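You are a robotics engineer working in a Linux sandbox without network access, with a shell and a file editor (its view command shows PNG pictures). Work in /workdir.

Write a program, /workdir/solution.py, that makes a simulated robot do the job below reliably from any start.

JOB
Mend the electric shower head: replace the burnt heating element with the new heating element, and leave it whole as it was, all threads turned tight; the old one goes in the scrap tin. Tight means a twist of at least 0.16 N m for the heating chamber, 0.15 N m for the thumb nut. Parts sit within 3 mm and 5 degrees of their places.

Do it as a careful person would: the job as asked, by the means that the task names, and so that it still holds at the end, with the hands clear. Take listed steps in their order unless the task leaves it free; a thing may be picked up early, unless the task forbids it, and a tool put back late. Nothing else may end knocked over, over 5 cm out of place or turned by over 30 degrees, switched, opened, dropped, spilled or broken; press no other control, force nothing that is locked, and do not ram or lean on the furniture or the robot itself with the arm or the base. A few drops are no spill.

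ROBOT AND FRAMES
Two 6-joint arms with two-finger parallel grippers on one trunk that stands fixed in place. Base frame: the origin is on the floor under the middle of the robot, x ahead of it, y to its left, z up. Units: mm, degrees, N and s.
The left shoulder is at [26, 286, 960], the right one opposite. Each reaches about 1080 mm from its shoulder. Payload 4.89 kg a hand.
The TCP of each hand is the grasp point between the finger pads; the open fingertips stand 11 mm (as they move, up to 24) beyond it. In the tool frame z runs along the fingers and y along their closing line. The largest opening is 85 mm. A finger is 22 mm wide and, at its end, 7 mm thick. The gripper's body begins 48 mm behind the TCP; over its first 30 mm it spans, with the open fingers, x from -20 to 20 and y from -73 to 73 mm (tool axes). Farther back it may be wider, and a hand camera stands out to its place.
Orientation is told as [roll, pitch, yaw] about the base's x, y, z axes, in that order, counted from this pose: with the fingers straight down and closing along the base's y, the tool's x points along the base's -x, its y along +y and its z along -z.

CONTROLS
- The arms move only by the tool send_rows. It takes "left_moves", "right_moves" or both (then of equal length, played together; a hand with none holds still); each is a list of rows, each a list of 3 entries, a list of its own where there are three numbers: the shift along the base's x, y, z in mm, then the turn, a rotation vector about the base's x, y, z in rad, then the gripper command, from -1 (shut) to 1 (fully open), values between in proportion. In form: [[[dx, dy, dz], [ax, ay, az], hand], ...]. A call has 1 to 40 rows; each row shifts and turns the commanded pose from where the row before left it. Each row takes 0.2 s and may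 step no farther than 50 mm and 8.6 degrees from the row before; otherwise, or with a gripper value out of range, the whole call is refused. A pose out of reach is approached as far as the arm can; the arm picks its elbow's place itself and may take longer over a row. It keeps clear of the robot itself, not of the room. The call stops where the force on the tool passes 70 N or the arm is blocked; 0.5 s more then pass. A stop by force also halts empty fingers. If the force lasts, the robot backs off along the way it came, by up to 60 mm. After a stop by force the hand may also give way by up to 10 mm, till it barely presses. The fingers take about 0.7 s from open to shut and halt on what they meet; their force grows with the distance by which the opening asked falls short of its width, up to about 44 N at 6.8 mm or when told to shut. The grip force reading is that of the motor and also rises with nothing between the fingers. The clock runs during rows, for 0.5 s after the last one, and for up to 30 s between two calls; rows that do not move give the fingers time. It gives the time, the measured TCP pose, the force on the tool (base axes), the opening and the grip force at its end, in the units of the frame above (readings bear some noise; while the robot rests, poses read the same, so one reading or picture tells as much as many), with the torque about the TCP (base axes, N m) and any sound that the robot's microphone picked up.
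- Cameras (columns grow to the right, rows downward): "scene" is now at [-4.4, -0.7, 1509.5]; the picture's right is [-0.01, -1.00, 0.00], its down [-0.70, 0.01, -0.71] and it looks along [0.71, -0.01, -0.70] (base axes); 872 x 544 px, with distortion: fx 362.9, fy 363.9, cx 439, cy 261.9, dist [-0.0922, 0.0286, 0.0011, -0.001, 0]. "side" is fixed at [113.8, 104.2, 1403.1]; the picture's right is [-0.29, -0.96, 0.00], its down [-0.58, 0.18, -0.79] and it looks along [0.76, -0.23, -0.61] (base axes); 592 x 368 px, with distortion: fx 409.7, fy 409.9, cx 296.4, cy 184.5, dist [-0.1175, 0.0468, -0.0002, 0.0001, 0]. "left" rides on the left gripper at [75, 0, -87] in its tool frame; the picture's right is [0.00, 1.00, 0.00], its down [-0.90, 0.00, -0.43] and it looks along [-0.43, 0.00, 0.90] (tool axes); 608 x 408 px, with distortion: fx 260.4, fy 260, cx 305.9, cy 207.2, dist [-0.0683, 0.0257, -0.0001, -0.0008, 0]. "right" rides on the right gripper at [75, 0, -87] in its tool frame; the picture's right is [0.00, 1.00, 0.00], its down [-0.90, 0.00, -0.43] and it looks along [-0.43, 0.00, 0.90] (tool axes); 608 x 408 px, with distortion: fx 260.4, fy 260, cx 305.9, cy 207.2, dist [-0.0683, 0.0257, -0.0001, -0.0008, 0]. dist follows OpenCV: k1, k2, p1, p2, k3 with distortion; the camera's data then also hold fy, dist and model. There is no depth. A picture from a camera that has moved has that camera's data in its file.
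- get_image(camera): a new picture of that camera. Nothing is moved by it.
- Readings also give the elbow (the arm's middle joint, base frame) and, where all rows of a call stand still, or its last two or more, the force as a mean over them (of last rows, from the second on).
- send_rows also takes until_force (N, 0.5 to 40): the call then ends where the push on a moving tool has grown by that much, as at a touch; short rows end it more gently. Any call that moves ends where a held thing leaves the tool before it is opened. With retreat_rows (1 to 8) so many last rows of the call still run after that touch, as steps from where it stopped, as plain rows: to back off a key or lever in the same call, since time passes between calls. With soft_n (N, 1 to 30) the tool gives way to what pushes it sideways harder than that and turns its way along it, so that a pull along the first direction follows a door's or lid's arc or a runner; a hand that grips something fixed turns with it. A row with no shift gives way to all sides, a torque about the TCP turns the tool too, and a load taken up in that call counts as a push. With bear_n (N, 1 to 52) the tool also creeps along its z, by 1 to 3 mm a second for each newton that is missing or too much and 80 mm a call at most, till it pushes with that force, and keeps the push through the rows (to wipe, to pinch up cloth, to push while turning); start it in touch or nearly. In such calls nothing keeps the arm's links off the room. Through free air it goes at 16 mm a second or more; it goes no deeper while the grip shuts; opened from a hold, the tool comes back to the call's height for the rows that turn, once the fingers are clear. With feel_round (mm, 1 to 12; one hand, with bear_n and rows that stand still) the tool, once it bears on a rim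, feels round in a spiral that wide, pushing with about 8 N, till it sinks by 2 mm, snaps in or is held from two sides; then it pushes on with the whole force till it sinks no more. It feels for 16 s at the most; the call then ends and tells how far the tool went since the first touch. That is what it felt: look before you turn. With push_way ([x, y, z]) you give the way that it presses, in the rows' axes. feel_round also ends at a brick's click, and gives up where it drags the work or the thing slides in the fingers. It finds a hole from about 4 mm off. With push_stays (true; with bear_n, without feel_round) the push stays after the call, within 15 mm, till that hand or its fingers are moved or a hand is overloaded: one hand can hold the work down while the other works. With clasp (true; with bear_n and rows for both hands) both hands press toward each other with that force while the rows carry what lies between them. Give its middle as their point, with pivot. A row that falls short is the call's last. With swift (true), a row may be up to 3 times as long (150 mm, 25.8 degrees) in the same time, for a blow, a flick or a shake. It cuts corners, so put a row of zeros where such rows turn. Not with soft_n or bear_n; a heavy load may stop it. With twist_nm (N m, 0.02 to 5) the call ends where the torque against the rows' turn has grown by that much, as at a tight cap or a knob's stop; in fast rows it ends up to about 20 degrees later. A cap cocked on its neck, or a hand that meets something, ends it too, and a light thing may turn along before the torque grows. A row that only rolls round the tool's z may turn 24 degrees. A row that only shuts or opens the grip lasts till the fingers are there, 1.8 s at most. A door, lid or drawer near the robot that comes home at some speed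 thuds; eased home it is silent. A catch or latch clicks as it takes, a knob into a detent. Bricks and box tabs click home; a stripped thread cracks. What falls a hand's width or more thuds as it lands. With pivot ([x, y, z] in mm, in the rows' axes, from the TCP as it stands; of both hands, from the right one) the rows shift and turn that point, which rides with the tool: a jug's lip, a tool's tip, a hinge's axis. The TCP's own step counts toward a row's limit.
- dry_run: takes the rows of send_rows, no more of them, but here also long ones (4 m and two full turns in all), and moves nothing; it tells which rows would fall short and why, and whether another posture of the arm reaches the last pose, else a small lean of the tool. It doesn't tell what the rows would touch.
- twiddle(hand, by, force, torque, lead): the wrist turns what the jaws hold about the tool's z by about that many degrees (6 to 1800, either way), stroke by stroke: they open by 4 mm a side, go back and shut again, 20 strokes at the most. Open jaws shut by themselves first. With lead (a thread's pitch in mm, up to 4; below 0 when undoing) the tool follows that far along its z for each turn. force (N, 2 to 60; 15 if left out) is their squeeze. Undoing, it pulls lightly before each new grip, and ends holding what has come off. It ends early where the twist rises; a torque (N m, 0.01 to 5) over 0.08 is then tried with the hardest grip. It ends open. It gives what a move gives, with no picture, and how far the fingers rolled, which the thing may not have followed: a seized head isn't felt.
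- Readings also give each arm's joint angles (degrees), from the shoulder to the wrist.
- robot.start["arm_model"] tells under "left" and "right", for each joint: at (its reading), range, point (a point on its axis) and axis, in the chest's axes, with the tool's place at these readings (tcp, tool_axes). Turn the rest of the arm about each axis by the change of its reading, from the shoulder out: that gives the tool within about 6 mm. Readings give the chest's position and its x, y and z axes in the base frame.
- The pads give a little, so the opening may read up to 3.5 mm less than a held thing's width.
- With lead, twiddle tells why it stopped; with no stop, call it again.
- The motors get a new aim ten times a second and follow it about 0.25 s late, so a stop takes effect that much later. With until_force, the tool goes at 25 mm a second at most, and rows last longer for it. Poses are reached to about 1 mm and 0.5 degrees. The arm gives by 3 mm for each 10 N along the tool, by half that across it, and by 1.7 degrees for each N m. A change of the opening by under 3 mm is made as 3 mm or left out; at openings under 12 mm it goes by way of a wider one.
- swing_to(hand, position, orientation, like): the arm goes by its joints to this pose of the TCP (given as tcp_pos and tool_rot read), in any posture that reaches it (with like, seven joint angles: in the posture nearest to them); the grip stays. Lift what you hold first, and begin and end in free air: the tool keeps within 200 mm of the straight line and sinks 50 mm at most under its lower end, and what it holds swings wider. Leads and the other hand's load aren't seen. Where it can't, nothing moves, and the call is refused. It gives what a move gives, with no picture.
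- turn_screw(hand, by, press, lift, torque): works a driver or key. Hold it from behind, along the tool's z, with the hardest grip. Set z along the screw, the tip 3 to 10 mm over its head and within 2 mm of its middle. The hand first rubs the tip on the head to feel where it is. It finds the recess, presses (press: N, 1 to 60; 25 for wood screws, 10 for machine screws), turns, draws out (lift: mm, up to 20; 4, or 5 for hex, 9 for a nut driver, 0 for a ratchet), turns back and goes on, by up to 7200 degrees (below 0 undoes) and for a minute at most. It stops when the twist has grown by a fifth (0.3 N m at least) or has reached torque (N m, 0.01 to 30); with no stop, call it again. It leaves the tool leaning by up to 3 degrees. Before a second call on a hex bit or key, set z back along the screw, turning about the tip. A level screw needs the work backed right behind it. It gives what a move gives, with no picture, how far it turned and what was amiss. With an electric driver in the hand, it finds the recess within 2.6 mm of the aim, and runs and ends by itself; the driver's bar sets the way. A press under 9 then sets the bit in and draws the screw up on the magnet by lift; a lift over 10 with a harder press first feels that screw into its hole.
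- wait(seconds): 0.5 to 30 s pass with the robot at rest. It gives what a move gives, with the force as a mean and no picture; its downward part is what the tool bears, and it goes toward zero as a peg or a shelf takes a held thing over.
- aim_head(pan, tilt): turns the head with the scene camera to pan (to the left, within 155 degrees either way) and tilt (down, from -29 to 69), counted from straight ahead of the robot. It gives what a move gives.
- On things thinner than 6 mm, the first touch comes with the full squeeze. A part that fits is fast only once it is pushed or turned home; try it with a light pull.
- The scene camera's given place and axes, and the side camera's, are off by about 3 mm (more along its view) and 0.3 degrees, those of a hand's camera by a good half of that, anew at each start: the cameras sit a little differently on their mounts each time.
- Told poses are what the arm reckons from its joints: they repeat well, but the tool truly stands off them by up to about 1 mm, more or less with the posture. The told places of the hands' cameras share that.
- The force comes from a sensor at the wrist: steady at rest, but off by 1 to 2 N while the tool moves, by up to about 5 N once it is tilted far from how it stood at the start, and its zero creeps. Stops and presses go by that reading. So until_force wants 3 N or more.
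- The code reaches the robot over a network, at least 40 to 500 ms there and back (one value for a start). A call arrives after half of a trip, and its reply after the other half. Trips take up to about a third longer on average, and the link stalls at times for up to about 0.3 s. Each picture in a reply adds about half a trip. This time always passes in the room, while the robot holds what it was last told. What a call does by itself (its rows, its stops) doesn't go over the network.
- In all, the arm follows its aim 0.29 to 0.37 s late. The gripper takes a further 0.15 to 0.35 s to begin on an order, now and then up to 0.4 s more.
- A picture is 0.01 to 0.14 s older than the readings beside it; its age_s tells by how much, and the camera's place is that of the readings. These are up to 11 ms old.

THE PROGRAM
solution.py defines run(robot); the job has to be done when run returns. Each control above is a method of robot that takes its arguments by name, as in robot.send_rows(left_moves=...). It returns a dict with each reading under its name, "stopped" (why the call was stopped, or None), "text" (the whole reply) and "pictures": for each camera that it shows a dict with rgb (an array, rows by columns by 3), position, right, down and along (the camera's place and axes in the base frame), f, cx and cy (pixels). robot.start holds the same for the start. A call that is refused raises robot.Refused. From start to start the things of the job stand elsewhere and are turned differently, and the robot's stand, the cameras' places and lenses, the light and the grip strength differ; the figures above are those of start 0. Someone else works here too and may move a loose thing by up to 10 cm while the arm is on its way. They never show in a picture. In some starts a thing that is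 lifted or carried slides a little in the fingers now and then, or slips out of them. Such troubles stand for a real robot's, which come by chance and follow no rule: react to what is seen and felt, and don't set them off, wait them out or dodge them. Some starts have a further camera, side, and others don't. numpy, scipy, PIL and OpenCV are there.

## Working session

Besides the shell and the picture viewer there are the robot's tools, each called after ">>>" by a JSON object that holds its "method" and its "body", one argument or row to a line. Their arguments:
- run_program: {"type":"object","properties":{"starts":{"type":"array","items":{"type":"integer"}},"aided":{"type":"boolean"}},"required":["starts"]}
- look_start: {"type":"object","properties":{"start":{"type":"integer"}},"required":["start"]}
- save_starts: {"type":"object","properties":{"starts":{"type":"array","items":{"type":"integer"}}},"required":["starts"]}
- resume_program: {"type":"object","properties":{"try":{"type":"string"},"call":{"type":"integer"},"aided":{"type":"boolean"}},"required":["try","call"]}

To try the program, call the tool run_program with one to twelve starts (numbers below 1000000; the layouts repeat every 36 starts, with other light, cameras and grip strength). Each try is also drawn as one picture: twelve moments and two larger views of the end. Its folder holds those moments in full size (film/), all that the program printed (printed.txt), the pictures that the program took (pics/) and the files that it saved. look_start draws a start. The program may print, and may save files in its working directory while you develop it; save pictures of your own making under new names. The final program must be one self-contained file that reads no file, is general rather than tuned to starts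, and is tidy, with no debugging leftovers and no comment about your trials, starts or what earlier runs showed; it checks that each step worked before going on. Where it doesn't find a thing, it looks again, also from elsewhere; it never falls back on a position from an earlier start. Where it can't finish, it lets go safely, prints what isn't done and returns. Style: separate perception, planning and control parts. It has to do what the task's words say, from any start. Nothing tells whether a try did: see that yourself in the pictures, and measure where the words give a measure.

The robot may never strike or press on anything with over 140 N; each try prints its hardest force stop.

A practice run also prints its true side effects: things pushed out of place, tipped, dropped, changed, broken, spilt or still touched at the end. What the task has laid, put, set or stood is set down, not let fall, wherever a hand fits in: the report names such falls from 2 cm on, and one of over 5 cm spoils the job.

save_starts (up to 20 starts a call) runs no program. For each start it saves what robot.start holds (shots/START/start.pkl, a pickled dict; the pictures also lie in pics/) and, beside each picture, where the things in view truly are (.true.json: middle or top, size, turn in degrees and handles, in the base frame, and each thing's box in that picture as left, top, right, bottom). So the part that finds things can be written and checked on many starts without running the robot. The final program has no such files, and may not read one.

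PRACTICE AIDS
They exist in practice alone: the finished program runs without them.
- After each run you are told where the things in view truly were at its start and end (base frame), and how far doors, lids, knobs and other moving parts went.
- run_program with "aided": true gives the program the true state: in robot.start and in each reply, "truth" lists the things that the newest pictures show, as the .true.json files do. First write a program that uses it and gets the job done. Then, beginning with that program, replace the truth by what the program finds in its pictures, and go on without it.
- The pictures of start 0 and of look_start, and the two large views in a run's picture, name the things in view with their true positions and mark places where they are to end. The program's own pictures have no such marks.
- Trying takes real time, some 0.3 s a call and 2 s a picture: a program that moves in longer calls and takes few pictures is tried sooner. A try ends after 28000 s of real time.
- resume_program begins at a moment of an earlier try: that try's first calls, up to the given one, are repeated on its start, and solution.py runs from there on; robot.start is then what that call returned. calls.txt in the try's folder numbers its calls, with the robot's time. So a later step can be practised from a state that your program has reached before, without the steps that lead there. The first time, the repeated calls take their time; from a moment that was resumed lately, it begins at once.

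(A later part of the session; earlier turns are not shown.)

>>> {"method": "run_program", "body": {
  "starts": [8,13,6,17,11,145,108,18,19,20,27,34],
  "aided": true
}}

```text
start 8: the program did not end by itself; ended at 10 s after 5 calls; force stops 0; side effects: none; picture: runs/020_start8/film.png
truly, at the start (base frame, mm): shower body middle [682.0, -105.0, 765.0], turned -104.0 degrees; spray face middle [678.0, -121.0, 814.0], turned -104.0 degrees; seal ring middle [678.0, -121.0, 842.0], turned -104.0 degrees; new heating element middle [625.0, 110.0, 775.0], turned -51.0 degrees; thumb nut middle [678.0, -121.0, 853.0], turned -104.0 degrees; scrap tin top [1011.0, -229.0, 744.0], turned -29.0 degrees; spares block middle [625.0, 110.0, 750.0], turned -51.0 degrees; woven napkin middle [570.0, 460.0, 768.0], its own corners [[625.0, 475.0, 765.0], [527.0, 453.0, 740.0], [583.0, 377.0, 740.0], [668.0, 491.0, 740.0]], 23% lying open
truly, at the end (base frame, mm): shower body middle [682.0, -105.0, 765.0], turned -104.0 degrees; spray face middle [678.0, -121.0, 814.0], turned -104.0 degrees; seal ring middle [678.0, -121.0, 842.0], turned -104.0 degrees; new heating element middle [625.0, 110.0, 775.0], turned -51.0 degrees; thumb nut middle [678.0, -121.0, 853.0], turned -104.0 degrees; scrap tin top [1011.0, -229.0, 744.0], turned -29.0 degrees; woven napkin middle [570.0, 460.0, 768.0], its own corners [[625.0, 475.0, 765.0], [527.0, 453.0, 740.0], [583.0, 377.0, 740.0], [668.0, 491.0, 740.0]], 23% lying open; spares block middle [625.0, 110.0, 750.0], turned -51.0 degrees

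start 13: the program ran to its end; ended at 886 s after 384 calls; force stops 0; side effects: none; picture: runs/020_start13/film.png
truly, at the start (base frame, mm): shower body middle [755.0, -125.0, 765.0], turned -29.0 degrees; spray face middle [770.0, -133.0, 814.0], turned -29.0 degrees; seal ring middle [770.0, -133.0, 842.0], turned -29.0 degrees; new heating element middle [632.0, 117.0, 775.0], turned -72.0 degrees; thumb nut middle [770.0, -133.0, 853.0], turned -29.0 degrees; scrap tin top [1021.0, -224.0, 744.0], turned -55.0 degrees; spares block middle [632.0, 117.0, 750.0], turned -72.0 degrees; woven napkin middle [570.0, 460.0, 768.0], its own corners [[625.0, 475.0, 765.0], [527.0, 453.0, 740.0], [583.0, 377.0, 740.0], [668.0, 491.0, 740.0]], 23% lying open
truly, at the end (base frame, mm): shower body middle [755.0, -127.0, 765.0], turned -30.0 degrees; spray face middle [769.0, -135.0, 814.0], turned -35.0 degrees; seal ring middle [769.0, -136.0, 842.0], turned -29.0 degrees; new heating element middle [769.0, -135.0, 780.0], turned -29.0 degrees; heating chamber middle [769.0, -135.0, 804.0], turned -22.0 degrees; thumb nut middle [769.0, -135.0, 853.0], turned -78.0 degrees; scrap tin top [1021.0, -224.0, 744.0], turned -55.0 degrees; woven napkin middle [570.0, 460.0, 768.0], its own corners [[625.0, 475.0, 765.0], [527.0, 453.0, 740.0], [583.0, 377.0, 740.0], [668.0, 491.0, 740.0]], 23% lying open; scrap tin middle [1021.0, -224.0, 756.0], turned -55.0 degrees; leaflet middle [976.0, 126.0, 873.0], turned -38.0 degrees; spares block middle [632.0, 118.0, 750.0], turned -72.0 degrees

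start 6: the program ran to its end; ended at 850 s after 388 calls; force stops 0; side effects: none; picture: runs/020_start6/film.png
truly, at the start (base frame, mm): shower body middle [757.0, -24.0, 765.0], turned 24.0 degrees; spray face middle [772.0, -17.0, 814.0], turned 24.0 degrees; seal ring middle [772.0, -17.0, 842.0], turned 24.0 degrees; new heating element middle [623.0, 121.0, 775.0], turned -63.0 degrees; thumb nut middle [772.0, -17.0, 853.0], turned 24.0 degrees; scrap tin top [989.0, -231.0, 744.0], turned -66.0 degrees; spares block middle [623.0, 121.0, 750.0], turned -63.0 degrees; woven napkin middle [570.0, 460.0, 768.0], its own corners [[625.0, 475.0, 765.0], [527.0, 453.0, 740.0], [583.0, 377.0, 740.0], [668.0, 491.0, 740.0]], 23% lying open
truly, at the end (base frame, mm): shower body middle [757.0, -24.0, 765.0], turned 24.0 degrees; spray face middle [772.0, -16.0, 814.0], turned 13.0 degrees; seal ring middle [773.0, -17.0, 842.0], turned 7.0 degrees; new heating element middle [772.0, -17.0, 780.0], turned -156.0 degrees; heating chamber middle [772.0, -17.0, 804.0], turned -155.0 degrees; thumb nut middle [772.0, -17.0, 853.0], turned 150.0 degrees; burnt heating element middle [969.0, -193.0, 756.0], turned 111.0 degrees; scrap tin top [989.0, -231.0, 744.0], turned -66.0 degrees; spares block middle [623.0, 121.0, 750.0], turned -63.0 degrees; leaflet middle [993.0, 155.0, 873.0], turned -50.0 degrees; woven napkin middle [570.0, 460.0, 768.0], its own corners [[625.0, 475.0, 765.0], [527.0, 453.0, 740.0], [583.0, 377.0, 740.0], [668.0, 491.0, 740.0]], 23% lying open; scrap tin middle [989.0, -231.0, 756.0], turned -66.0 degrees

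start 17: the program ran to its end; ended at 786 s after 369 calls; force stops 0; side effects: none; picture: runs/020_start17/film.png
truly, at the start (base frame, mm): shower body middle [801.0, -77.0, 765.0], turned 22.0 degrees; spray face middle [817.0, -71.0, 814.0], turned 22.0 degrees; seal ring middle [817.0, -71.0, 842.0], turned 22.0 degrees; new heating element middle [609.0, 105.0, 775.0], turned -36.0 degrees; thumb nut middle [817.0, -71.0, 853.0], turned 22.0 degrees; scrap tin top [1019.0, -235.0, 744.0], turned -72.0 degrees; spares block middle [609.0, 105.0, 750.0], turned -36.0 degrees; woven napkin middle [570.0, 460.0, 768.0], its own corners [[625.0, 475.0, 765.0], [527.0, 453.0, 740.0], [583.0, 377.0, 740.0], [668.0, 491.0, 740.0]], 23% lying open
truly, at the end (base frame, mm): shower body middle [801.0, -78.0, 765.0], turned 21.0 degrees; spray face middle [816.0, -73.0, 814.0], turned 9.0 degrees; seal ring middle [816.0, -72.0, 842.0], turned 8.0 degrees; new heating element middle [817.0, -72.0, 780.0], turned -159.0 degrees; heating chamber middle [817.0, -72.0, 804.0], turned -45.0 degrees; thumb nut middle [817.0, -72.0, 853.0], turned -43.0 degrees; burnt heating element middle [1016.0, -234.0, 757.0], turned 113.0 degrees; scrap tin top [1019.0, -235.0, 744.0], turned -72.0 degrees; leaflet middle [986.0, 120.0, 873.0], turned -46.0 degrees; woven napkin middle [570.0, 460.0, 768.0], its own corners [[625.0, 475.0, 765.0], [527.0, 453.0, 740.0], [583.0, 377.0, 740.0], [668.0, 491.0, 740.0]], 23% lying open; scrap tin middle [1019.0, -235.0, 756.0], turned -72.0 degrees; spares block middle [609.0, 105.0, 750.0], turned -36.0 degrees

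start 11: the program ran to its end; ended at 930 s after 385 calls; force stops 0; side effects: none; picture: runs/020_start11/film.png
truly, at the start (base frame, mm): shower body middle [785.0, -100.0, 765.0], turned -23.0 degrees; spray face middle [800.0, -107.0, 814.0], turned -23.0 degrees; seal ring middle [800.0, -107.0, 842.0], turned -23.0 degrees; new heating element middle [619.0, 100.0, 775.0], turned -56.0 degrees; thumb nut middle [800.0, -107.0, 853.0], turned -23.0 degrees; scrap tin top [1001.0, -241.0, 744.0], turned -52.0 degrees; spares block middle [619.0, 100.0, 750.0], turned -56.0 degrees; woven napkin middle [570.0, 460.0, 768.0], its own corners [[625.0, 475.0, 765.0], [527.0, 453.0, 740.0], [583.0, 377.0, 740.0], [668.0, 491.0, 740.0]], 23% lying open
truly, at the end (base frame, mm): shower body middle [785.0, -100.0, 765.0], turned -24.0 degrees; spray face middle [800.0, -107.0, 814.0], turned -34.0 degrees; seal ring middle [799.0, -107.0, 842.0], turned -36.0 degrees; new heating element middle [800.0, -106.0, 780.0], turned -26.0 degrees; heating chamber middle [800.0, -106.0, 804.0], turned -56.0 degrees; thumb nut middle [800.0, -106.0, 853.0], turned -128.0 degrees; burnt heating element middle [971.0, -208.0, 756.0], turned 128.0 degrees; scrap tin top [1000.0, -241.0, 744.0], turned -52.0 degrees; scrap tin middle [1000.0, -241.0, 756.0], turned -52.0 degrees; woven napkin middle [570.0, 460.0, 768.0], its own corners [[625.0, 475.0, 765.0], [527.0, 453.0, 740.0], [583.0, 377.0, 740.0], [668.0, 491.0, 740.0]], 23% lying open; leaflet middle [1008.0, 136.0, 873.0], turned -44.0 degrees; spares block middle [620.0, 100.0, 750.0], turned -56.0 degrees

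start 145: the program ran to its end; ended at 753 s after 367 calls; force stops 0; side effects: none; picture: runs/020_start145/film.png
truly, at the start (base frame, mm): shower body middle [652.0, -88.0, 765.0], turned 8.0 degrees; spray face middle [668.0, -86.0, 814.0], turned 8.0 degrees; seal ring middle [668.0, -86.0, 842.0], turned 8.0 degrees; new heating element middle [618.0, 138.0, 775.0], turned -52.0 degrees; thumb nut middle [668.0, -86.0, 853.0], turned 8.0 degrees; scrap tin top [990.0, -245.0, 744.0], turned -53.0 degrees; spares block middle [618.0, 138.0, 750.0], turned -52.0 degrees; woven napkin middle [570.0, 460.0, 768.0], its own corners [[625.0, 475.0, 765.0], [527.0, 453.0, 740.0], [583.0, 377.0, 740.0], [668.0, 491.0, 740.0]], 23% lying open; scrap tin middle [990.0, -245.0, 756.0], turned -53.0 degrees
truly, at the end (base frame, mm): shower body middle [652.0, -89.0, 765.0], turned 7.0 degrees; spray face middle [669.0, -87.0, 814.0], turned -2.0 degrees; seal ring middle [669.0, -88.0, 842.0], turned -13.0 degrees; new heating element middle [669.0, -87.0, 780.0], turned 7.0 degrees; heating chamber middle [669.0, -87.0, 804.0], turned 5.0 degrees; thumb nut middle [669.0, -87.0, 853.0], turned -157.0 degrees; burnt heating element middle [960.0, -213.0, 757.0], turned 125.0 degrees; scrap tin top [990.0, -245.0, 744.0], turned -54.0 degrees; spares block middle [618.0, 138.0, 750.0], turned -52.0 degrees; woven napkin middle [570.0, 460.0, 768.0], its own corners [[625.0, 475.0, 765.0], [527.0, 453.0, 740.0], [583.0, 377.0, 740.0], [668.0, 491.0, 740.0]], 23% lying open; scrap tin middle [990.0, -245.0, 756.0], turned -54.0 degrees; leaflet middle [984.0, 160.0, 873.0], turned -27.0 degrees

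start 108: the program ran to its end; ended at 922 s after 449 calls; force stops 0; side effects: none; picture: runs/020_start108/film.png
truly, at the start (base frame, mm): shower body middle [801.0, -66.0, 765.0], turned -20.0 degrees; spray face middle [816.0, -72.0, 814.0], turned -20.0 degrees; seal ring middle [816.0, -72.0, 842.0], turned -20.0 degrees; new heating element middle [588.0, 112.0, 775.0], turned -54.0 degrees; thumb nut middle [816.0, -72.0, 853.0], turned -20.0 degrees; scrap tin top [987.0, -240.0, 744.0], turned -42.0 degrees; spares block middle [588.0, 112.0, 750.0], turned -54.0 degrees; woven napkin middle [570.0, 460.0, 768.0], its own corners [[625.0, 475.0, 765.0], [527.0, 453.0, 740.0], [583.0, 377.0, 740.0], [668.0, 491.0, 740.0]], 23% lying open
truly, at the end (base frame, mm): shower body middle [861.0, -89.0, 765.0], turned -21.0 degrees; spray face middle [877.0, -95.0, 814.0], turned -31.0 degrees; seal ring middle [876.0, -94.0, 842.0], turned -33.0 degrees; new heating element middle [877.0, -94.0, 780.0], turned -23.0 degrees; heating chamber middle [877.0, -94.0, 804.0], turned -25.0 degrees; thumb nut middle [877.0, -94.0, 853.0], turned -119.0 degrees; burnt heating element middle [965.0, -209.0, 757.0], turned -57.0 degrees; scrap tin top [987.0, -240.0, 744.0], turned -42.0 degrees; leaflet middle [973.0, 134.0, 873.0], turned -51.0 degrees; scrap tin middle [987.0, -240.0, 756.0], turned -42.0 degrees; woven napkin middle [570.0, 460.0, 768.0], its own corners [[625.0, 475.0, 765.0], [527.0, 453.0, 740.0], [583.0, 377.0, 740.0], [668.0, 491.0, 740.0]], 23% lying open; spares block middle [588.0, 112.0, 750.0], turned -55.0 degrees
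[211] Setback: the shower head's pipe was not where it had been.

start 18: the program ran to its end; ended at 769 s after 388 calls; force stops 0; side effects: none; picture: runs/020_start18/film.png
truly, at the start (base frame, mm): shower body middle [786.0, -200.0, 765.0], turned -121.0 degrees; spray face middle [778.0, -214.0, 814.0], turned -121.0 degrees; seal ring middle [778.0, -214.0, 842.0], turned -121.0 degrees; new heating element middle [658.0, 26.0, 775.0], turned -64.0 degrees; thumb nut middle [778.0, -214.0, 853.0], turned -121.0 degrees; scrap tin top [1035.0, -362.0, 744.0], turned -34.0 degrees; spares block middle [658.0, 26.0, 750.0], turned -64.0 degrees; woven napkin middle [605.0, 354.0, 768.0], its own corners [[661.0, 369.0, 765.0], [562.0, 347.0, 740.0], [618.0, 271.0, 740.0], [703.0, 385.0, 740.0]], 23% lying open
truly, at the end (base frame, mm): shower body middle [784.0, -199.0, 765.0], turned -122.0 degrees; spray face middle [774.0, -214.0, 814.0], turned -132.0 degrees; seal ring middle [775.0, -213.0, 842.0], turned -139.0 degrees; new heating element middle [775.0, -213.0, 780.0], turned -123.0 degrees; heating chamber middle [775.0, -213.0, 804.0], turned -129.0 degrees; thumb nut middle [775.0, -213.0, 853.0], turned 1.0 degrees; burnt heating element middle [1008.0, -334.0, 756.0], turned 131.0 degrees; scrap tin top [1034.0, -363.0, 744.0], turned -34.0 degrees; spares block middle [658.0, 26.0, 750.0], turned -64.0 degrees; woven napkin middle [605.0, 354.0, 768.0], its own corners [[661.0, 369.0, 765.0], [562.0, 347.0, 740.0], [618.0, 271.0, 740.0], [703.0, 385.0, 740.0]], 23% lying open; scrap tin middle [1034.0, -363.0, 756.0], turned -34.0 degrees; leaflet middle [1018.0, 50.0, 873.0], turned -52.0 degrees

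start 19: the program ran to its end; ended at 898 s after 373 calls; force stops 0; side effects: none; picture: runs/020_start19/film.png
truly, at the start (base frame, mm): shower body middle [827.0, -54.0, 765.0], turned -6.0 degrees; spray face middle [844.0, -56.0, 814.0], turned -6.0 degrees; seal ring middle [844.0, -56.0, 842.0], turned -6.0 degrees; new heating element middle [616.0, 112.0, 775.0], turned -44.0 degrees; thumb nut middle [844.0, -56.0, 853.0], turned -6.0 degrees; scrap tin top [1010.0, -217.0, 744.0], turned -58.0 degrees; woven napkin middle [570.0, 460.0, 768.0], its own corners [[625.0, 475.0, 765.0], [527.0, 453.0, 740.0], [583.0, 377.0, 740.0], [668.0, 491.0, 740.0]], 23% lying open; spares block middle [616.0, 112.0, 750.0], turned -44.0 degrees; leaflet middle [984.0, 142.0, 873.0], turned -41.0 degrees
truly, at the end (base frame, mm): shower body middle [828.0, -56.0, 765.0], turned -6.0 degrees; spray face middle [844.0, -58.0, 814.0], turned -10.0 degrees; seal ring middle [844.0, -58.0, 842.0], turned -11.0 degrees; new heating element middle [844.0, -58.0, 780.0], turned -6.0 degrees; heating chamber middle [844.0, -58.0, 804.0], turned -35.0 degrees; thumb nut middle [844.0, -58.0, 853.0], turned 129.0 degrees; burnt heating element middle [1013.0, -217.0, 757.0], turned -81.0 degrees; scrap tin top [1010.0, -217.0, 744.0], turned -58.0 degrees; leaflet middle [984.0, 142.0, 873.0], turned -41.0 degrees; scrap tin middle [1010.0, -217.0, 756.0], turned -58.0 degrees; woven napkin middle [570.0, 460.0, 768.0], its own corners [[625.0, 475.0, 765.0], [527.0, 453.0, 740.0], [583.0, 377.0, 740.0], [668.0, 491.0, 740.0]], 23% lying open; spares block middle [616.0, 112.0, 750.0], turned -44.0 degrees

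start 20: the program ran to its end; ended at 788 s after 382 calls; force stops 0; side effects: none; picture: runs/020_start20/film.png
truly, at the start (base frame, mm): shower body middle [809.0, 12.0, 765.0], turned 4.0 degrees; spray face middle [825.0, 13.0, 814.0], turned 4.0 degrees; seal ring middle [825.0, 13.0, 842.0], turned 4.0 degrees; new heating element middle [637.0, 167.0, 775.0], turned -49.0 degrees; thumb nut middle [825.0, 13.0, 853.0], turned 4.0 degrees; scrap tin top [1033.0, -208.0, 744.0], turned -39.0 degrees; woven napkin middle [605.0, 496.0, 768.0], its own corners [[661.0, 510.0, 765.0], [562.0, 488.0, 740.0], [618.0, 413.0, 740.0], [703.0, 526.0, 740.0]], 23% lying open; spares block middle [637.0, 167.0, 750.0], turned -49.0 degrees
truly, at the end (base frame, mm): shower body middle [809.0, 11.0, 765.0], turned 4.0 degrees; spray face middle [826.0, 12.0, 814.0], turned -5.0 degrees; seal ring middle [825.0, 11.0, 842.0], turned -13.0 degrees; new heating element middle [825.0, 12.0, 780.0], turned 1.0 degrees; heating chamber middle [825.0, 12.0, 804.0], turned -76.0 degrees; thumb nut middle [825.0, 12.0, 853.0], turned -61.0 degrees; burnt heating element middle [1014.0, -184.0, 757.0], turned -55.0 degrees; scrap tin top [1033.0, -208.0, 744.0], turned -39.0 degrees; leaflet middle [1035.0, 159.0, 873.0], turned -48.0 degrees; spares block middle [637.0, 167.0, 750.0], turned -49.0 degrees; woven napkin middle [605.0, 496.0, 768.0], its own corners [[661.0, 510.0, 765.0], [562.0, 488.0, 740.0], [618.0, 413.0, 740.0], [703.0, 526.0, 740.0]], 23% lying open; scrap tin middle [1033.0, -208.0, 756.0], turned -39.0 degrees

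start 27: the program ran to its end; ended at 781 s after 373 calls; force stops 0; side effects: none; picture: runs/020_start27/film.png
truly, at the start (base frame, mm): shower body middle [466.0, -571.0, 765.0], turned -108.0 degrees; spray face middle [461.0, -586.0, 814.0], turned -108.0 degrees; new heating element middle [531.0, -252.0, 775.0], turned -73.0 degrees; thumb nut middle [461.0, -586.0, 853.0], turned -108.0 degrees; scrap tin top [526.0, -771.0, 744.0], turned -95.0 degrees; woven napkin middle [728.0, 23.0, 768.0], its own corners [[778.0, -6.0, 765.0], [693.0, 48.0, 740.0], [679.0, -45.0, 740.0], [819.0, -24.0, 740.0]], 23% lying open; spares block middle [531.0, -252.0, 750.0], turned -73.0 degrees
truly, at the end (base frame, mm): shower body middle [462.0, -570.0, 765.0], turned -109.0 degrees; spray face middle [458.0, -586.0, 814.0], turned -120.0 degrees; seal ring middle [457.0, -585.0, 842.0], turned -121.0 degrees; new heating element middle [457.0, -586.0, 780.0], turned -110.0 degrees; heating chamber middle [457.0, -586.0, 804.0], turned -12.0 degrees; thumb nut middle [457.0, -586.0, 853.0], turned 140.0 degrees; burnt heating element middle [530.0, -731.0, 756.0], turned -105.0 degrees; scrap tin top [525.0, -771.0, 744.0], turned -95.0 degrees; scrap tin middle [525.0, -771.0, 756.0], turned -95.0 degrees; leaflet middle [808.0, -494.0, 873.0], turned -88.0 degrees; spares block middle [531.0, -252.0, 750.0], turned -73.0 degrees

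start 34: the program ran to its end; ended at 868 s after 396 calls; force stops 0; side effects: none; picture: runs/020_start34/film.png
truly, at the start (base frame, mm): shower body middle [476.0, -541.0, 765.0], turned -98.0 degrees; spray face middle [474.0, -557.0, 814.0], turned -98.0 degrees; new heating element middle [583.0, -247.0, 775.0], turned -75.0 degrees; heating chamber middle [474.0, -557.0, 804.0], turned -98.0 degrees; thumb nut middle [474.0, -557.0, 853.0], turned -98.0 degrees; scrap tin top [586.0, -776.0, 744.0], turned -123.0 degrees; spares block middle [583.0, -247.0, 750.0], turned -75.0 degrees; woven napkin middle [778.0, 23.0, 768.0], its own corners [[828.0, -6.0, 765.0], [743.0, 48.0, 740.0], [729.0, -45.0, 740.0], [869.0, -24.0, 740.0]], 23% lying open; scrap tin middle [586.0, -776.0, 756.0], turned -123.0 degrees
truly, at the end (base frame, mm): shower body middle [476.0, -541.0, 765.0], turned -99.0 degrees; spray face middle [473.0, -557.0, 814.0], turned -112.0 degrees; new heating element middle [474.0, -557.0, 780.0], turned -98.0 degrees; heating chamber middle [474.0, -557.0, 804.0], turned 4.0 degrees; thumb nut middle [474.0, -557.0, 853.0], turned 158.0 degrees; scrap tin top [586.0, -776.0, 744.0], turned -123.0 degrees; scrap tin middle [586.0, -776.0, 756.0], turned -123.0 degrees; spares block middle [583.0, -247.0, 750.0], turned -75.0 degrees; leaflet middle [859.0, -496.0, 873.0], turned -99.0 degrees
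```

```bash
cd /workdir && cat runs/020_start8/log.txt; cat runs/020_start8/printed.txt; cat runs/020_start8/calls.txt; ls -la runs/020_start8; head -24 runs/020_start13/log.txt | cut -c1-170
```

```text
  0 PIC d001 scene survey
  0 PIC d002 right survey
  0 PIC d003 left survey
  0 PIC d004 side survey
    = find_within Spot(678.8,-120.9,-0.5) true spray face [678.0,-121.0] -104.0 (5.0s)
1 7 survey L n6 d[-117.3,220.9,-39.2] g85 > p[450.1,420.3,1080.0] y0 F[0.2,-0.5,0.6] T0.00 w85.3
2 9 survey R n5 d[-93.3,147.5,-70.4] w[0,0,26] g85 > p[561.9,-177.5,1044.5] y26 F[-0.1,-0.1,-0.4] T0.01 w85.3
  4 PIC d005 scene survey
  5 PIC d006 right survey
    = find_within Spot(679.5,-121.4,-0.2) true spray face [678.0,-121.0] -104.0 (8.0s)
    = find_within Spot(622.1,107.6,39.3) true new heating element [625.0,110.0] -51.0 (5.4s)
1 7.2 s send_rows
2 8.9 s send_rows
3 10.1 s aim_head
4 10.2 s get_image
5 10.4 s get_image
total 4916
drwxr-xr-x  4 agent agent    4096 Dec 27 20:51 .
drwxr-xr-x 42 agent agent    4096 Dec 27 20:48 ..
-rw-r--r--  1 agent agent      92 Jan  1  1970 calls.txt
-rw-r--r--  1 agent agent  875961 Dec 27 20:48 d001.pkl
-rw-r--r--  1 agent agent  429771 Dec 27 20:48 d002.pkl
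-rw-r--r--  1 agent agent  409452 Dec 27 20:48 d003.pkl
-rw-r--r--  1 agent agent  409466 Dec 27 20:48 d004.pkl
-rw-r--r--  1 agent agent  869536 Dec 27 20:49 d005.pkl
-rw-r--r--  1 agent agent  413929 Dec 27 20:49 d006.pkl
drwxr-xr-x  2 agent agent    4096 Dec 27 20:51 film
-rw-r--r--  1 agent agent 1498979 Jan  1  1970 film.png
-rw-r--r--  1 agent agent     628 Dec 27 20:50 log.txt
drwxr-xr-x  2 agent agent    4096 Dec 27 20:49 pics
-rw-r--r--  1 agent agent       0 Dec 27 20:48 printed.txt
-rw-r--r--  1 agent agent   90927 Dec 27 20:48 solution.py
  0 PIC d001 scene survey
  0 PIC d002 right survey
  0 PIC d003 left survey
  0 PIC d004 side survey
    = find_within Spot(774.2,-139.3,-0.0) true spray face [770.0,-133.0] -29.0 (4.9s)
1 7 survey L n6 d[-81.8,243.1,21.9] g85 > p[450.0,419.6,1080.0] y0 F[-0.2,-0.7,0.1] T0.00 w85.2
2 10 survey R n4 d[99.9,112.4,17.4] w[0,0,22] g85 > p[653.0,-187.7,1045.1] y21 F[-0.4,0.1,0.4] T0.01 w85.2
  4 PIC d005 scene survey
  5 PIC d006 right survey
    = find_within Spot(770.7,-133.2,-0.0) true spray face [770.0,-133.0] -29.0 (7.2s)
    = find_within Spot(633.0,116.9,18.0) true new heating element [632.0,117.0] -72.0 (5.2s)
    = find_within Spot(1022.3,-228.6,-55.7) true scrap tin [1021.0,-224.0] -55.0 (5.1s)
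6 32 survey/seek_head/seek R n5 d[89.7,42.5,-85.0] w[0,0,1] g85 > p[742.7,-145.5,960.2] y22 F[0.3,-0.3,0.5] T-0.01 w85.2
  7 PIC d007 right survey/seek_head/seek
    = find_head None (0.9s)
8 38 survey/seek_head/seek R n15 d[43.7,-14.2,0.0] w[0,0,100] g85 > p[786.9,-158.5,959.8] y122 F[-0.8,-0.5,0.0] T0.01 w85.2
  9 PIC d008 right survey/seek_head/seek
    = find_head Spot(770.0,-133.7,151.2) true spray face [770.0,-133.0] -29.0 (0.8s)
10 45 survey/measure_head R n21 d[-16.6,25.0,0.0] w[0,0,-155] g85 > p[770.0,-133.6,959.6] y-33 F[0.3,-0.2,0.5] T0.01 w85.2
 11 PIC d009 right survey/measure_head
12 51 survey/measure_head R n22 w[0,0,180] g85 > p[769.9,-133.8,959.4] y147 F[0.0,-0.1,0.2] T0.00 w85.2
 13 PIC d010 right survey/measure_head
14 55 survey/measure_head R n11 d[0.0,0.0,-60.0] w[0,0,-90] g85 > p[770.1,-133.9,899.7] y57 F[-0.1,0.0,0.7] T0.01 w85.2
 15 PIC d011 right survey/measure_head
```

```bash
cd /workdir; ls; wc -l src/*.py; cat src/10_base.py src/20_things.py
```

```text
__pycache__
ba.py
ba2.py
cam.py
cl.sh
dev
ds.py
dset.py
lib.py
lib0.py
lib1.py
mk.sh
mont.py
pics
runs
shots
slides.py
solution.py
src
start0
t_a.py
t_b.py
t_c.py
t_col.py
t_d.py
t_e.py
t_f.py
t_g.py
t_h.py
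t_hold.py
t_i.py
t_j.py
t_k.py
t_kin.py
t_or.py
t_over.py
t_plan.py
t_sv.py
v
  127 src/10_base.py
  184 src/20_things.py
  164 src/30_see.py
  127 src/33_shape.py
  180 src/35_find.py
   66 src/38_table.py
  104 src/40_kin.py
  157 src/45_plan.py
  191 src/50_control.py
  472 src/60_job.py
 1772 total
"""Mend the electric shower head: swap its burnt heating element for the new one.

The left hand holds the shower head by its inlet pipe. The right hand unscrews the thumb nut, lays
the loose parts out on the table, unscrews the heating chamber, swaps the elements and builds the
head up again. Units are mm, degrees, N and N m, in the robot's base frame.

Parts of this file: geometry, the things of the job, perception, planning, control, the job.
"""
from contextlib import suppress
from copy import copy
from dataclasses import dataclass, field
from itertools import chain, product

import cv2
import numpy as np
from scipy import ndimage
from scipy.optimize import least_squares
from scipy.spatial.distance import cdist
from scipy.spatial.transform import Rotation

# ======================================================================================
# Geometry
# ======================================================================================

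UP = np.array([0.0, 0.0, 1.0])
FINGERS_DOWN = np.diag([-1.0, 1.0, -1.0])
WRIST_RANGE = 166.0     # how far the last joint is turned either way


def turn(axis, degrees):
    """Rotation matrix about an axis."""
    axis = np.asarray(axis, float)
    return Rotation.from_rotvec(axis / np.linalg.norm(axis) * np.radians(degrees)).as_matrix()


def tool_axes(yaw, pitch=0.0, roll=0.0):
    """The tool's x, y and z axes (as columns) for an orientation as the robot tells it."""
    return Rotation.from_euler("xyz", [roll, pitch, yaw], degrees=True).as_matrix() @ FINGERS_DOWN


def heading(degrees):
    """Level unit vector (x, y)."""
    return np.array([np.cos(np.radians(degrees)), np.sin(np.radians(degrees))])


def bearing(vector):
    return float(np.degrees(np.arctan2(vector[1], vector[0])))


def wrap(degrees, period=360.0):
    return (degrees + period / 2) % period - period / 2


def at(xy, z):
    return np.array([xy[0], xy[1], z], float)


def distance(a, b):
    """Distance as seen from above."""
    return float(np.hypot(a[0] - b[0], a[1] - b[1]))


def ring(radius, z, count=24):
    angles = np.linspace(0, 2 * np.pi, count, endpoint=False)
    return np.stack([radius * np.cos(angles), radius * np.sin(angles), np.full(count, float(z))], 1)


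def grid(centre, half_x, half_y, step):
    x, y = np.meshgrid(np.arange(-half_x, half_x + 1e-6, step), np.arange(-half_y, half_y + 1e-6, step), indexing="ij")
    return np.stack([x + centre[0], y + centre[1]], -1)


def finger_reach(opening):
    """How far the fingertips stand beyond the TCP: they swing forward as they shut."""
    return float(np.sqrt(57.0 ** 2 - (opening / 2 - 5.4) ** 2) - 32.3)


@dataclass(frozen=True, eq=False)
class Pose:
    """Where the TCP is, and the tool's axes (as columns)."""
    position: np.ndarray
    axes: np.ndarray

    @classmethod
    def upright(cls, xy, z, yaw):
        return cls(at(xy, z), tool_axes(yaw))

    @property
    def yaw(self):
        return bearing(self.axes[:, 1]) - 90.0

    def point(self, local):
        return self.position + np.asarray(local, float) @ self.axes.T

    def local(self, point):
        return (point - self.position) @ self.axes

    def shifted(self, shift):
        return Pose(self.position + shift, self.axes)

    def raised(self, height):
        return self.shifted(UP * height)

    def at_least(self, z):
        """Raised to a level, unless it is higher."""
        return self.raised(max(z - self.position[2], 0.0))

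    def advanced(self, length):
        """Shifted along the fingers."""
        return self.shifted(self.axes[:, 2] * length)

    def turned(self, axis, degrees, pivot):
        rotation = turn(axis, degrees)
        return Pose(pivot + rotation @ (self.position - pivot), rotation @ self.axes)


class Failure(Exception):
    """The job cannot be finished."""


class Setback(Exception):
    """Something was not as expected, and the step has to be tried afresh."""


class Blocked(Setback):
    """A hand did not get where it should."""


# ======================================================================================
# The things of the job
# ======================================================================================

TABLE_Z = 740.0
PIPE_HEIGHT, PIPE_RADIUS, PIPE_START, PIPE_END = 28.0, 10.5, 64.0, 106.0
PIPE_GRIP, PIPE_OPENING = 84.0, 40.0
BODY_RADIUS, BODY_HEIGHT = 50.0, 50.0
STUD_RADIUS, STUD_TOP = 4.0, 116.0
SOCKET_TOP, RING_TOP = 22.0, 26.0
FACE_ROOF = 32.0    # depth of the spray face's hollow
BLOCK_SIDE, BLOCK_BASE, BLOCK_STEP, BLOCK_TOP, ELEMENT_IN_BLOCK = 69.5, 8.0, 44.0, 20.0, 9.0
TIN_LENGTH, TIN_WIDTH, TIN_RIM, TIN_FLOOR = 120.0, 90.0, 32.0, 3.5
CLUTTER_HEIGHT = 90.0
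LEAFLET_AREA, LEAFLET_HEIGHT, LEAFLET_SLOPE = 200.0 ** 2, 275.0, 2.0     # it leans away from its front edge


@dataclass(frozen=True)
class Part:
    """A round part of the shower head. Heights are counted from its own foot."""
    name: str
    steps: tuple            # its outline, as (radius, from height, to height) of stacked cylinders
    seat: float             # height of its foot over the table when it is fitted
    width: float            # diameter where the fingers take it
    tips: float             # height of the fingertips when they hold it
    squeeze: float = 0.0    # opening asked of the fingers while they hold it
    pitch: float = 0.0      # of its thread
    thread: float = 0.0     # how far it rises before it leaves its thread
    pace: float = 0.0       # how far it is screwed on in one row
    least_twist: float = 0.0
    twist: float = 0.0      # what it is tightened to

    @property
    def radius(self):
        return max(step[0] for step in self.steps)

    @property
    def height(self):
        return max(step[2] for step in self.steps)

    @property
    def hang(self):
        """How far its foot is beyond the TCP when it is held."""
        return self.tips + finger_reach(self.width)

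    @property
    def strokes(self):
        """How many strokes of the wrist are ample for its thread."""
        return int(self.thread / self.pitch * 180 / WRIST_RANGE) + 5


NUT = Part("thumb nut", ((12.8, 0, 14),), seat=106, width=25.3, tips=2.0,
           pitch=1.25, thread=8.0, pace=14.0, least_twist=0.15, twist=0.24)
SEAL = Part("seal ring", ((11.4, 0, 8),), seat=98, width=22.9, tips=2.0, squeeze=18.0)
FACE = Part("spray face", ((50, 0, 18), (47.5, 18, 36), (14.3, 36, 48)), seat=50, width=28.7, tips=38.5)
SIEVE = Part("sieve disc", ((32, 0, 3), (10.8, 3, 14)), seat=70, width=21.5, tips=5.5)
CHAMBER = Part("heating chamber", ((24, 0, 58), (STUD_RADIUS, 58, 104)), seat=12, width=47.5, tips=44.0,
               pitch=3.0, thread=6.0, pace=9.0, least_twist=0.16, twist=0.25)
OLD = Part("burnt heating element", ((7, 0, 9), (12.4, 9, 53)), seat=13, width=24.8, tips=38.0)
NEW = Part("new heating element", OLD.steps, seat=13, width=24.8, tips=38.0)
PARTS = (NUT, SEAL, FACE, SIEVE, CHAMBER, OLD, NEW)


@dataclass(eq=False)
class Spot:
    """Where a thing stands on the table, and how it is turned."""
    xy: np.ndarray
    yaw: float = 0.0

    @property
    def pose(self):
        return Pose(at(self.xy, TABLE_Z), turn(UP, self.yaw))

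    def point(self, along, across, height):
        return self.pose.point((along, across, height))

    def move_to(self, other):
        """Take another's place. Returns how far a point a hand's width from the middle has come by that, at most."""
        shift = distance(self.xy, other.xy) + abs(wrap(other.yaw - self.yaw))
        self.xy, self.yaw = other.xy, other.yaw
        return shift


@dataclass(eq=False)
class Grasp:
    """How a part sits in the fingers: along them, with its foot at a point of the tool's frame."""
    part: Part
    foot: np.ndarray
    spin: float = 0.0       # the part's yaw less the tool's

    @classmethod
    def centred(cls, part):
        return cls(part, np.array([0.0, 0.0, part.hang]))

    @classmethod
    def taken(cls, part, tool, spot, height):
        """Of a part that stood so high over a spot. The fingers centre it along their closing line only."""
        return cls(part, tool.local(spot.point(0, 0, height)) * (1, 0, 1), spot.yaw - tool.yaw)

    def pose(self, tool):
        """The part's own pose, for a pose of the tool."""
        return Pose(tool.point(self.foot), tool.axes @ FINGERS_DOWN)

    def tool_pose(self, foot, axes):
        """The tool's pose, with these axes, that puts the foot there."""
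        return Pose(foot - axes @ self.foot, axes)

    def upright(self, xy, height, yaw):
        """The tool's pose that stands the part upright with its foot so high over the table."""
        return self.tool_pose(at(xy, TABLE_Z + height), tool_axes(yaw))

    def balls(self):
        """Balls (x, y, z, radius in the tool's frame) that cover the part."""
        balls = []
        for radius, low, high in self.part.steps:
            size = min(radius, 8.0)
            for height in np.linspace(low + size, max(high - size, low + size), 1 + int((high - low) / 16)):
                balls += [(*centre, size + 1.0) for centre in ring(radius - size, -height, 1 + int(radius / 3)) + self.foot]
        return np.array(balls)


@dataclass(eq=False)
class Layout:
    """All that is known of the table and the things on it. The head's yaw is the way its pipe points."""
    table: object = None
    head: Spot = None
    block: Spot = None
    tin: Spot = None
    fitted: list = field(default_factory=lambda: [OLD, CHAMBER, SIEVE, FACE, SEAL, NUT])
    laid: dict = field(default_factory=dict)
    in_block: list = field(default_factory=lambda: [NEW])
    in_tin: list = field(default_factory=list)

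    @property
    def head_top(self):
        return max([BODY_HEIGHT] + [part.seat + part.height for part in self.fitted])

    @property
    def tallest(self):
        """The height of the tallest thing that can be shifted on the table."""
        return max([self.head_top, ELEMENT_IN_BLOCK + NEW.height] + [part.height for part in self.laid])

    def has(self, part):
        """Whether it is known where a part rests."""
        return any(part in place for place in (self.fitted, self.laid, self.in_block, self.in_tin))

    def take(self, part):
        """Note that a part has been taken from where it rested."""
        self.laid.pop(part, None)
        for parts in (self.fitted, self.in_block):
            if part in parts:
                parts.remove(part)

    def map_clutter(self):
        self.table.sort_out([(self.head.xy, 125), (self.block.xy, 65), (self.tin.xy, 100)])

    def places(self, but=None):
        """Where the things stand that have been found."""
        return [spot.xy for spot in (self.head, self.block, self.tin, *self.laid.values()) if spot and spot is not but]

    def obstacles(self, but=()):
        """Upright cylinders (x, y, radius, top) that cover all things, but for those named."""
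        def stack(xy, foot, part):
            return [(*xy, radius, TABLE_Z + foot + high) for radius, _, high in part.steps if part not in but]

        def post(spot, along, across, radius, height):
            return (*spot.point(along, across, 0)[:2], radius, TABLE_Z + height)

        posts = [post(self.head, 0, 0, BODY_RADIUS, BODY_HEIGHT), post(self.head, -60, 0, 16, 36)]
        if "pipe" not in but:
            posts += [post(self.head, along, 0, 14, PIPE_HEIGHT + 13) for along in (56, 70, 84, 98)]
        for part in self.fitted:
            posts += stack(self.head.xy, part.seat, part)
        for part, spot in self.laid.items():
            posts += stack(spot.xy, 0, part)
        posts += [post(self.block, 0, 0, BLOCK_SIDE * 0.71, BLOCK_BASE), post(self.block, 0, 0, BLOCK_STEP * 0.71, BLOCK_TOP)]
        for part in self.in_block:
            posts += stack(self.block.xy, ELEMENT_IN_BLOCK, part)
        for side in (-0.5, 0.5):
            for share in np.linspace(-0.5, 0.5, 15):
                posts += [post(self.tin, share * TIN_LENGTH, side * TIN_WIDTH, 3, TIN_RIM),
                          post(self.tin, side * TIN_LENGTH, share * TIN_WIDTH, 3, TIN_RIM)]
        return np.concatenate([posts, self.table.clutter])
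```

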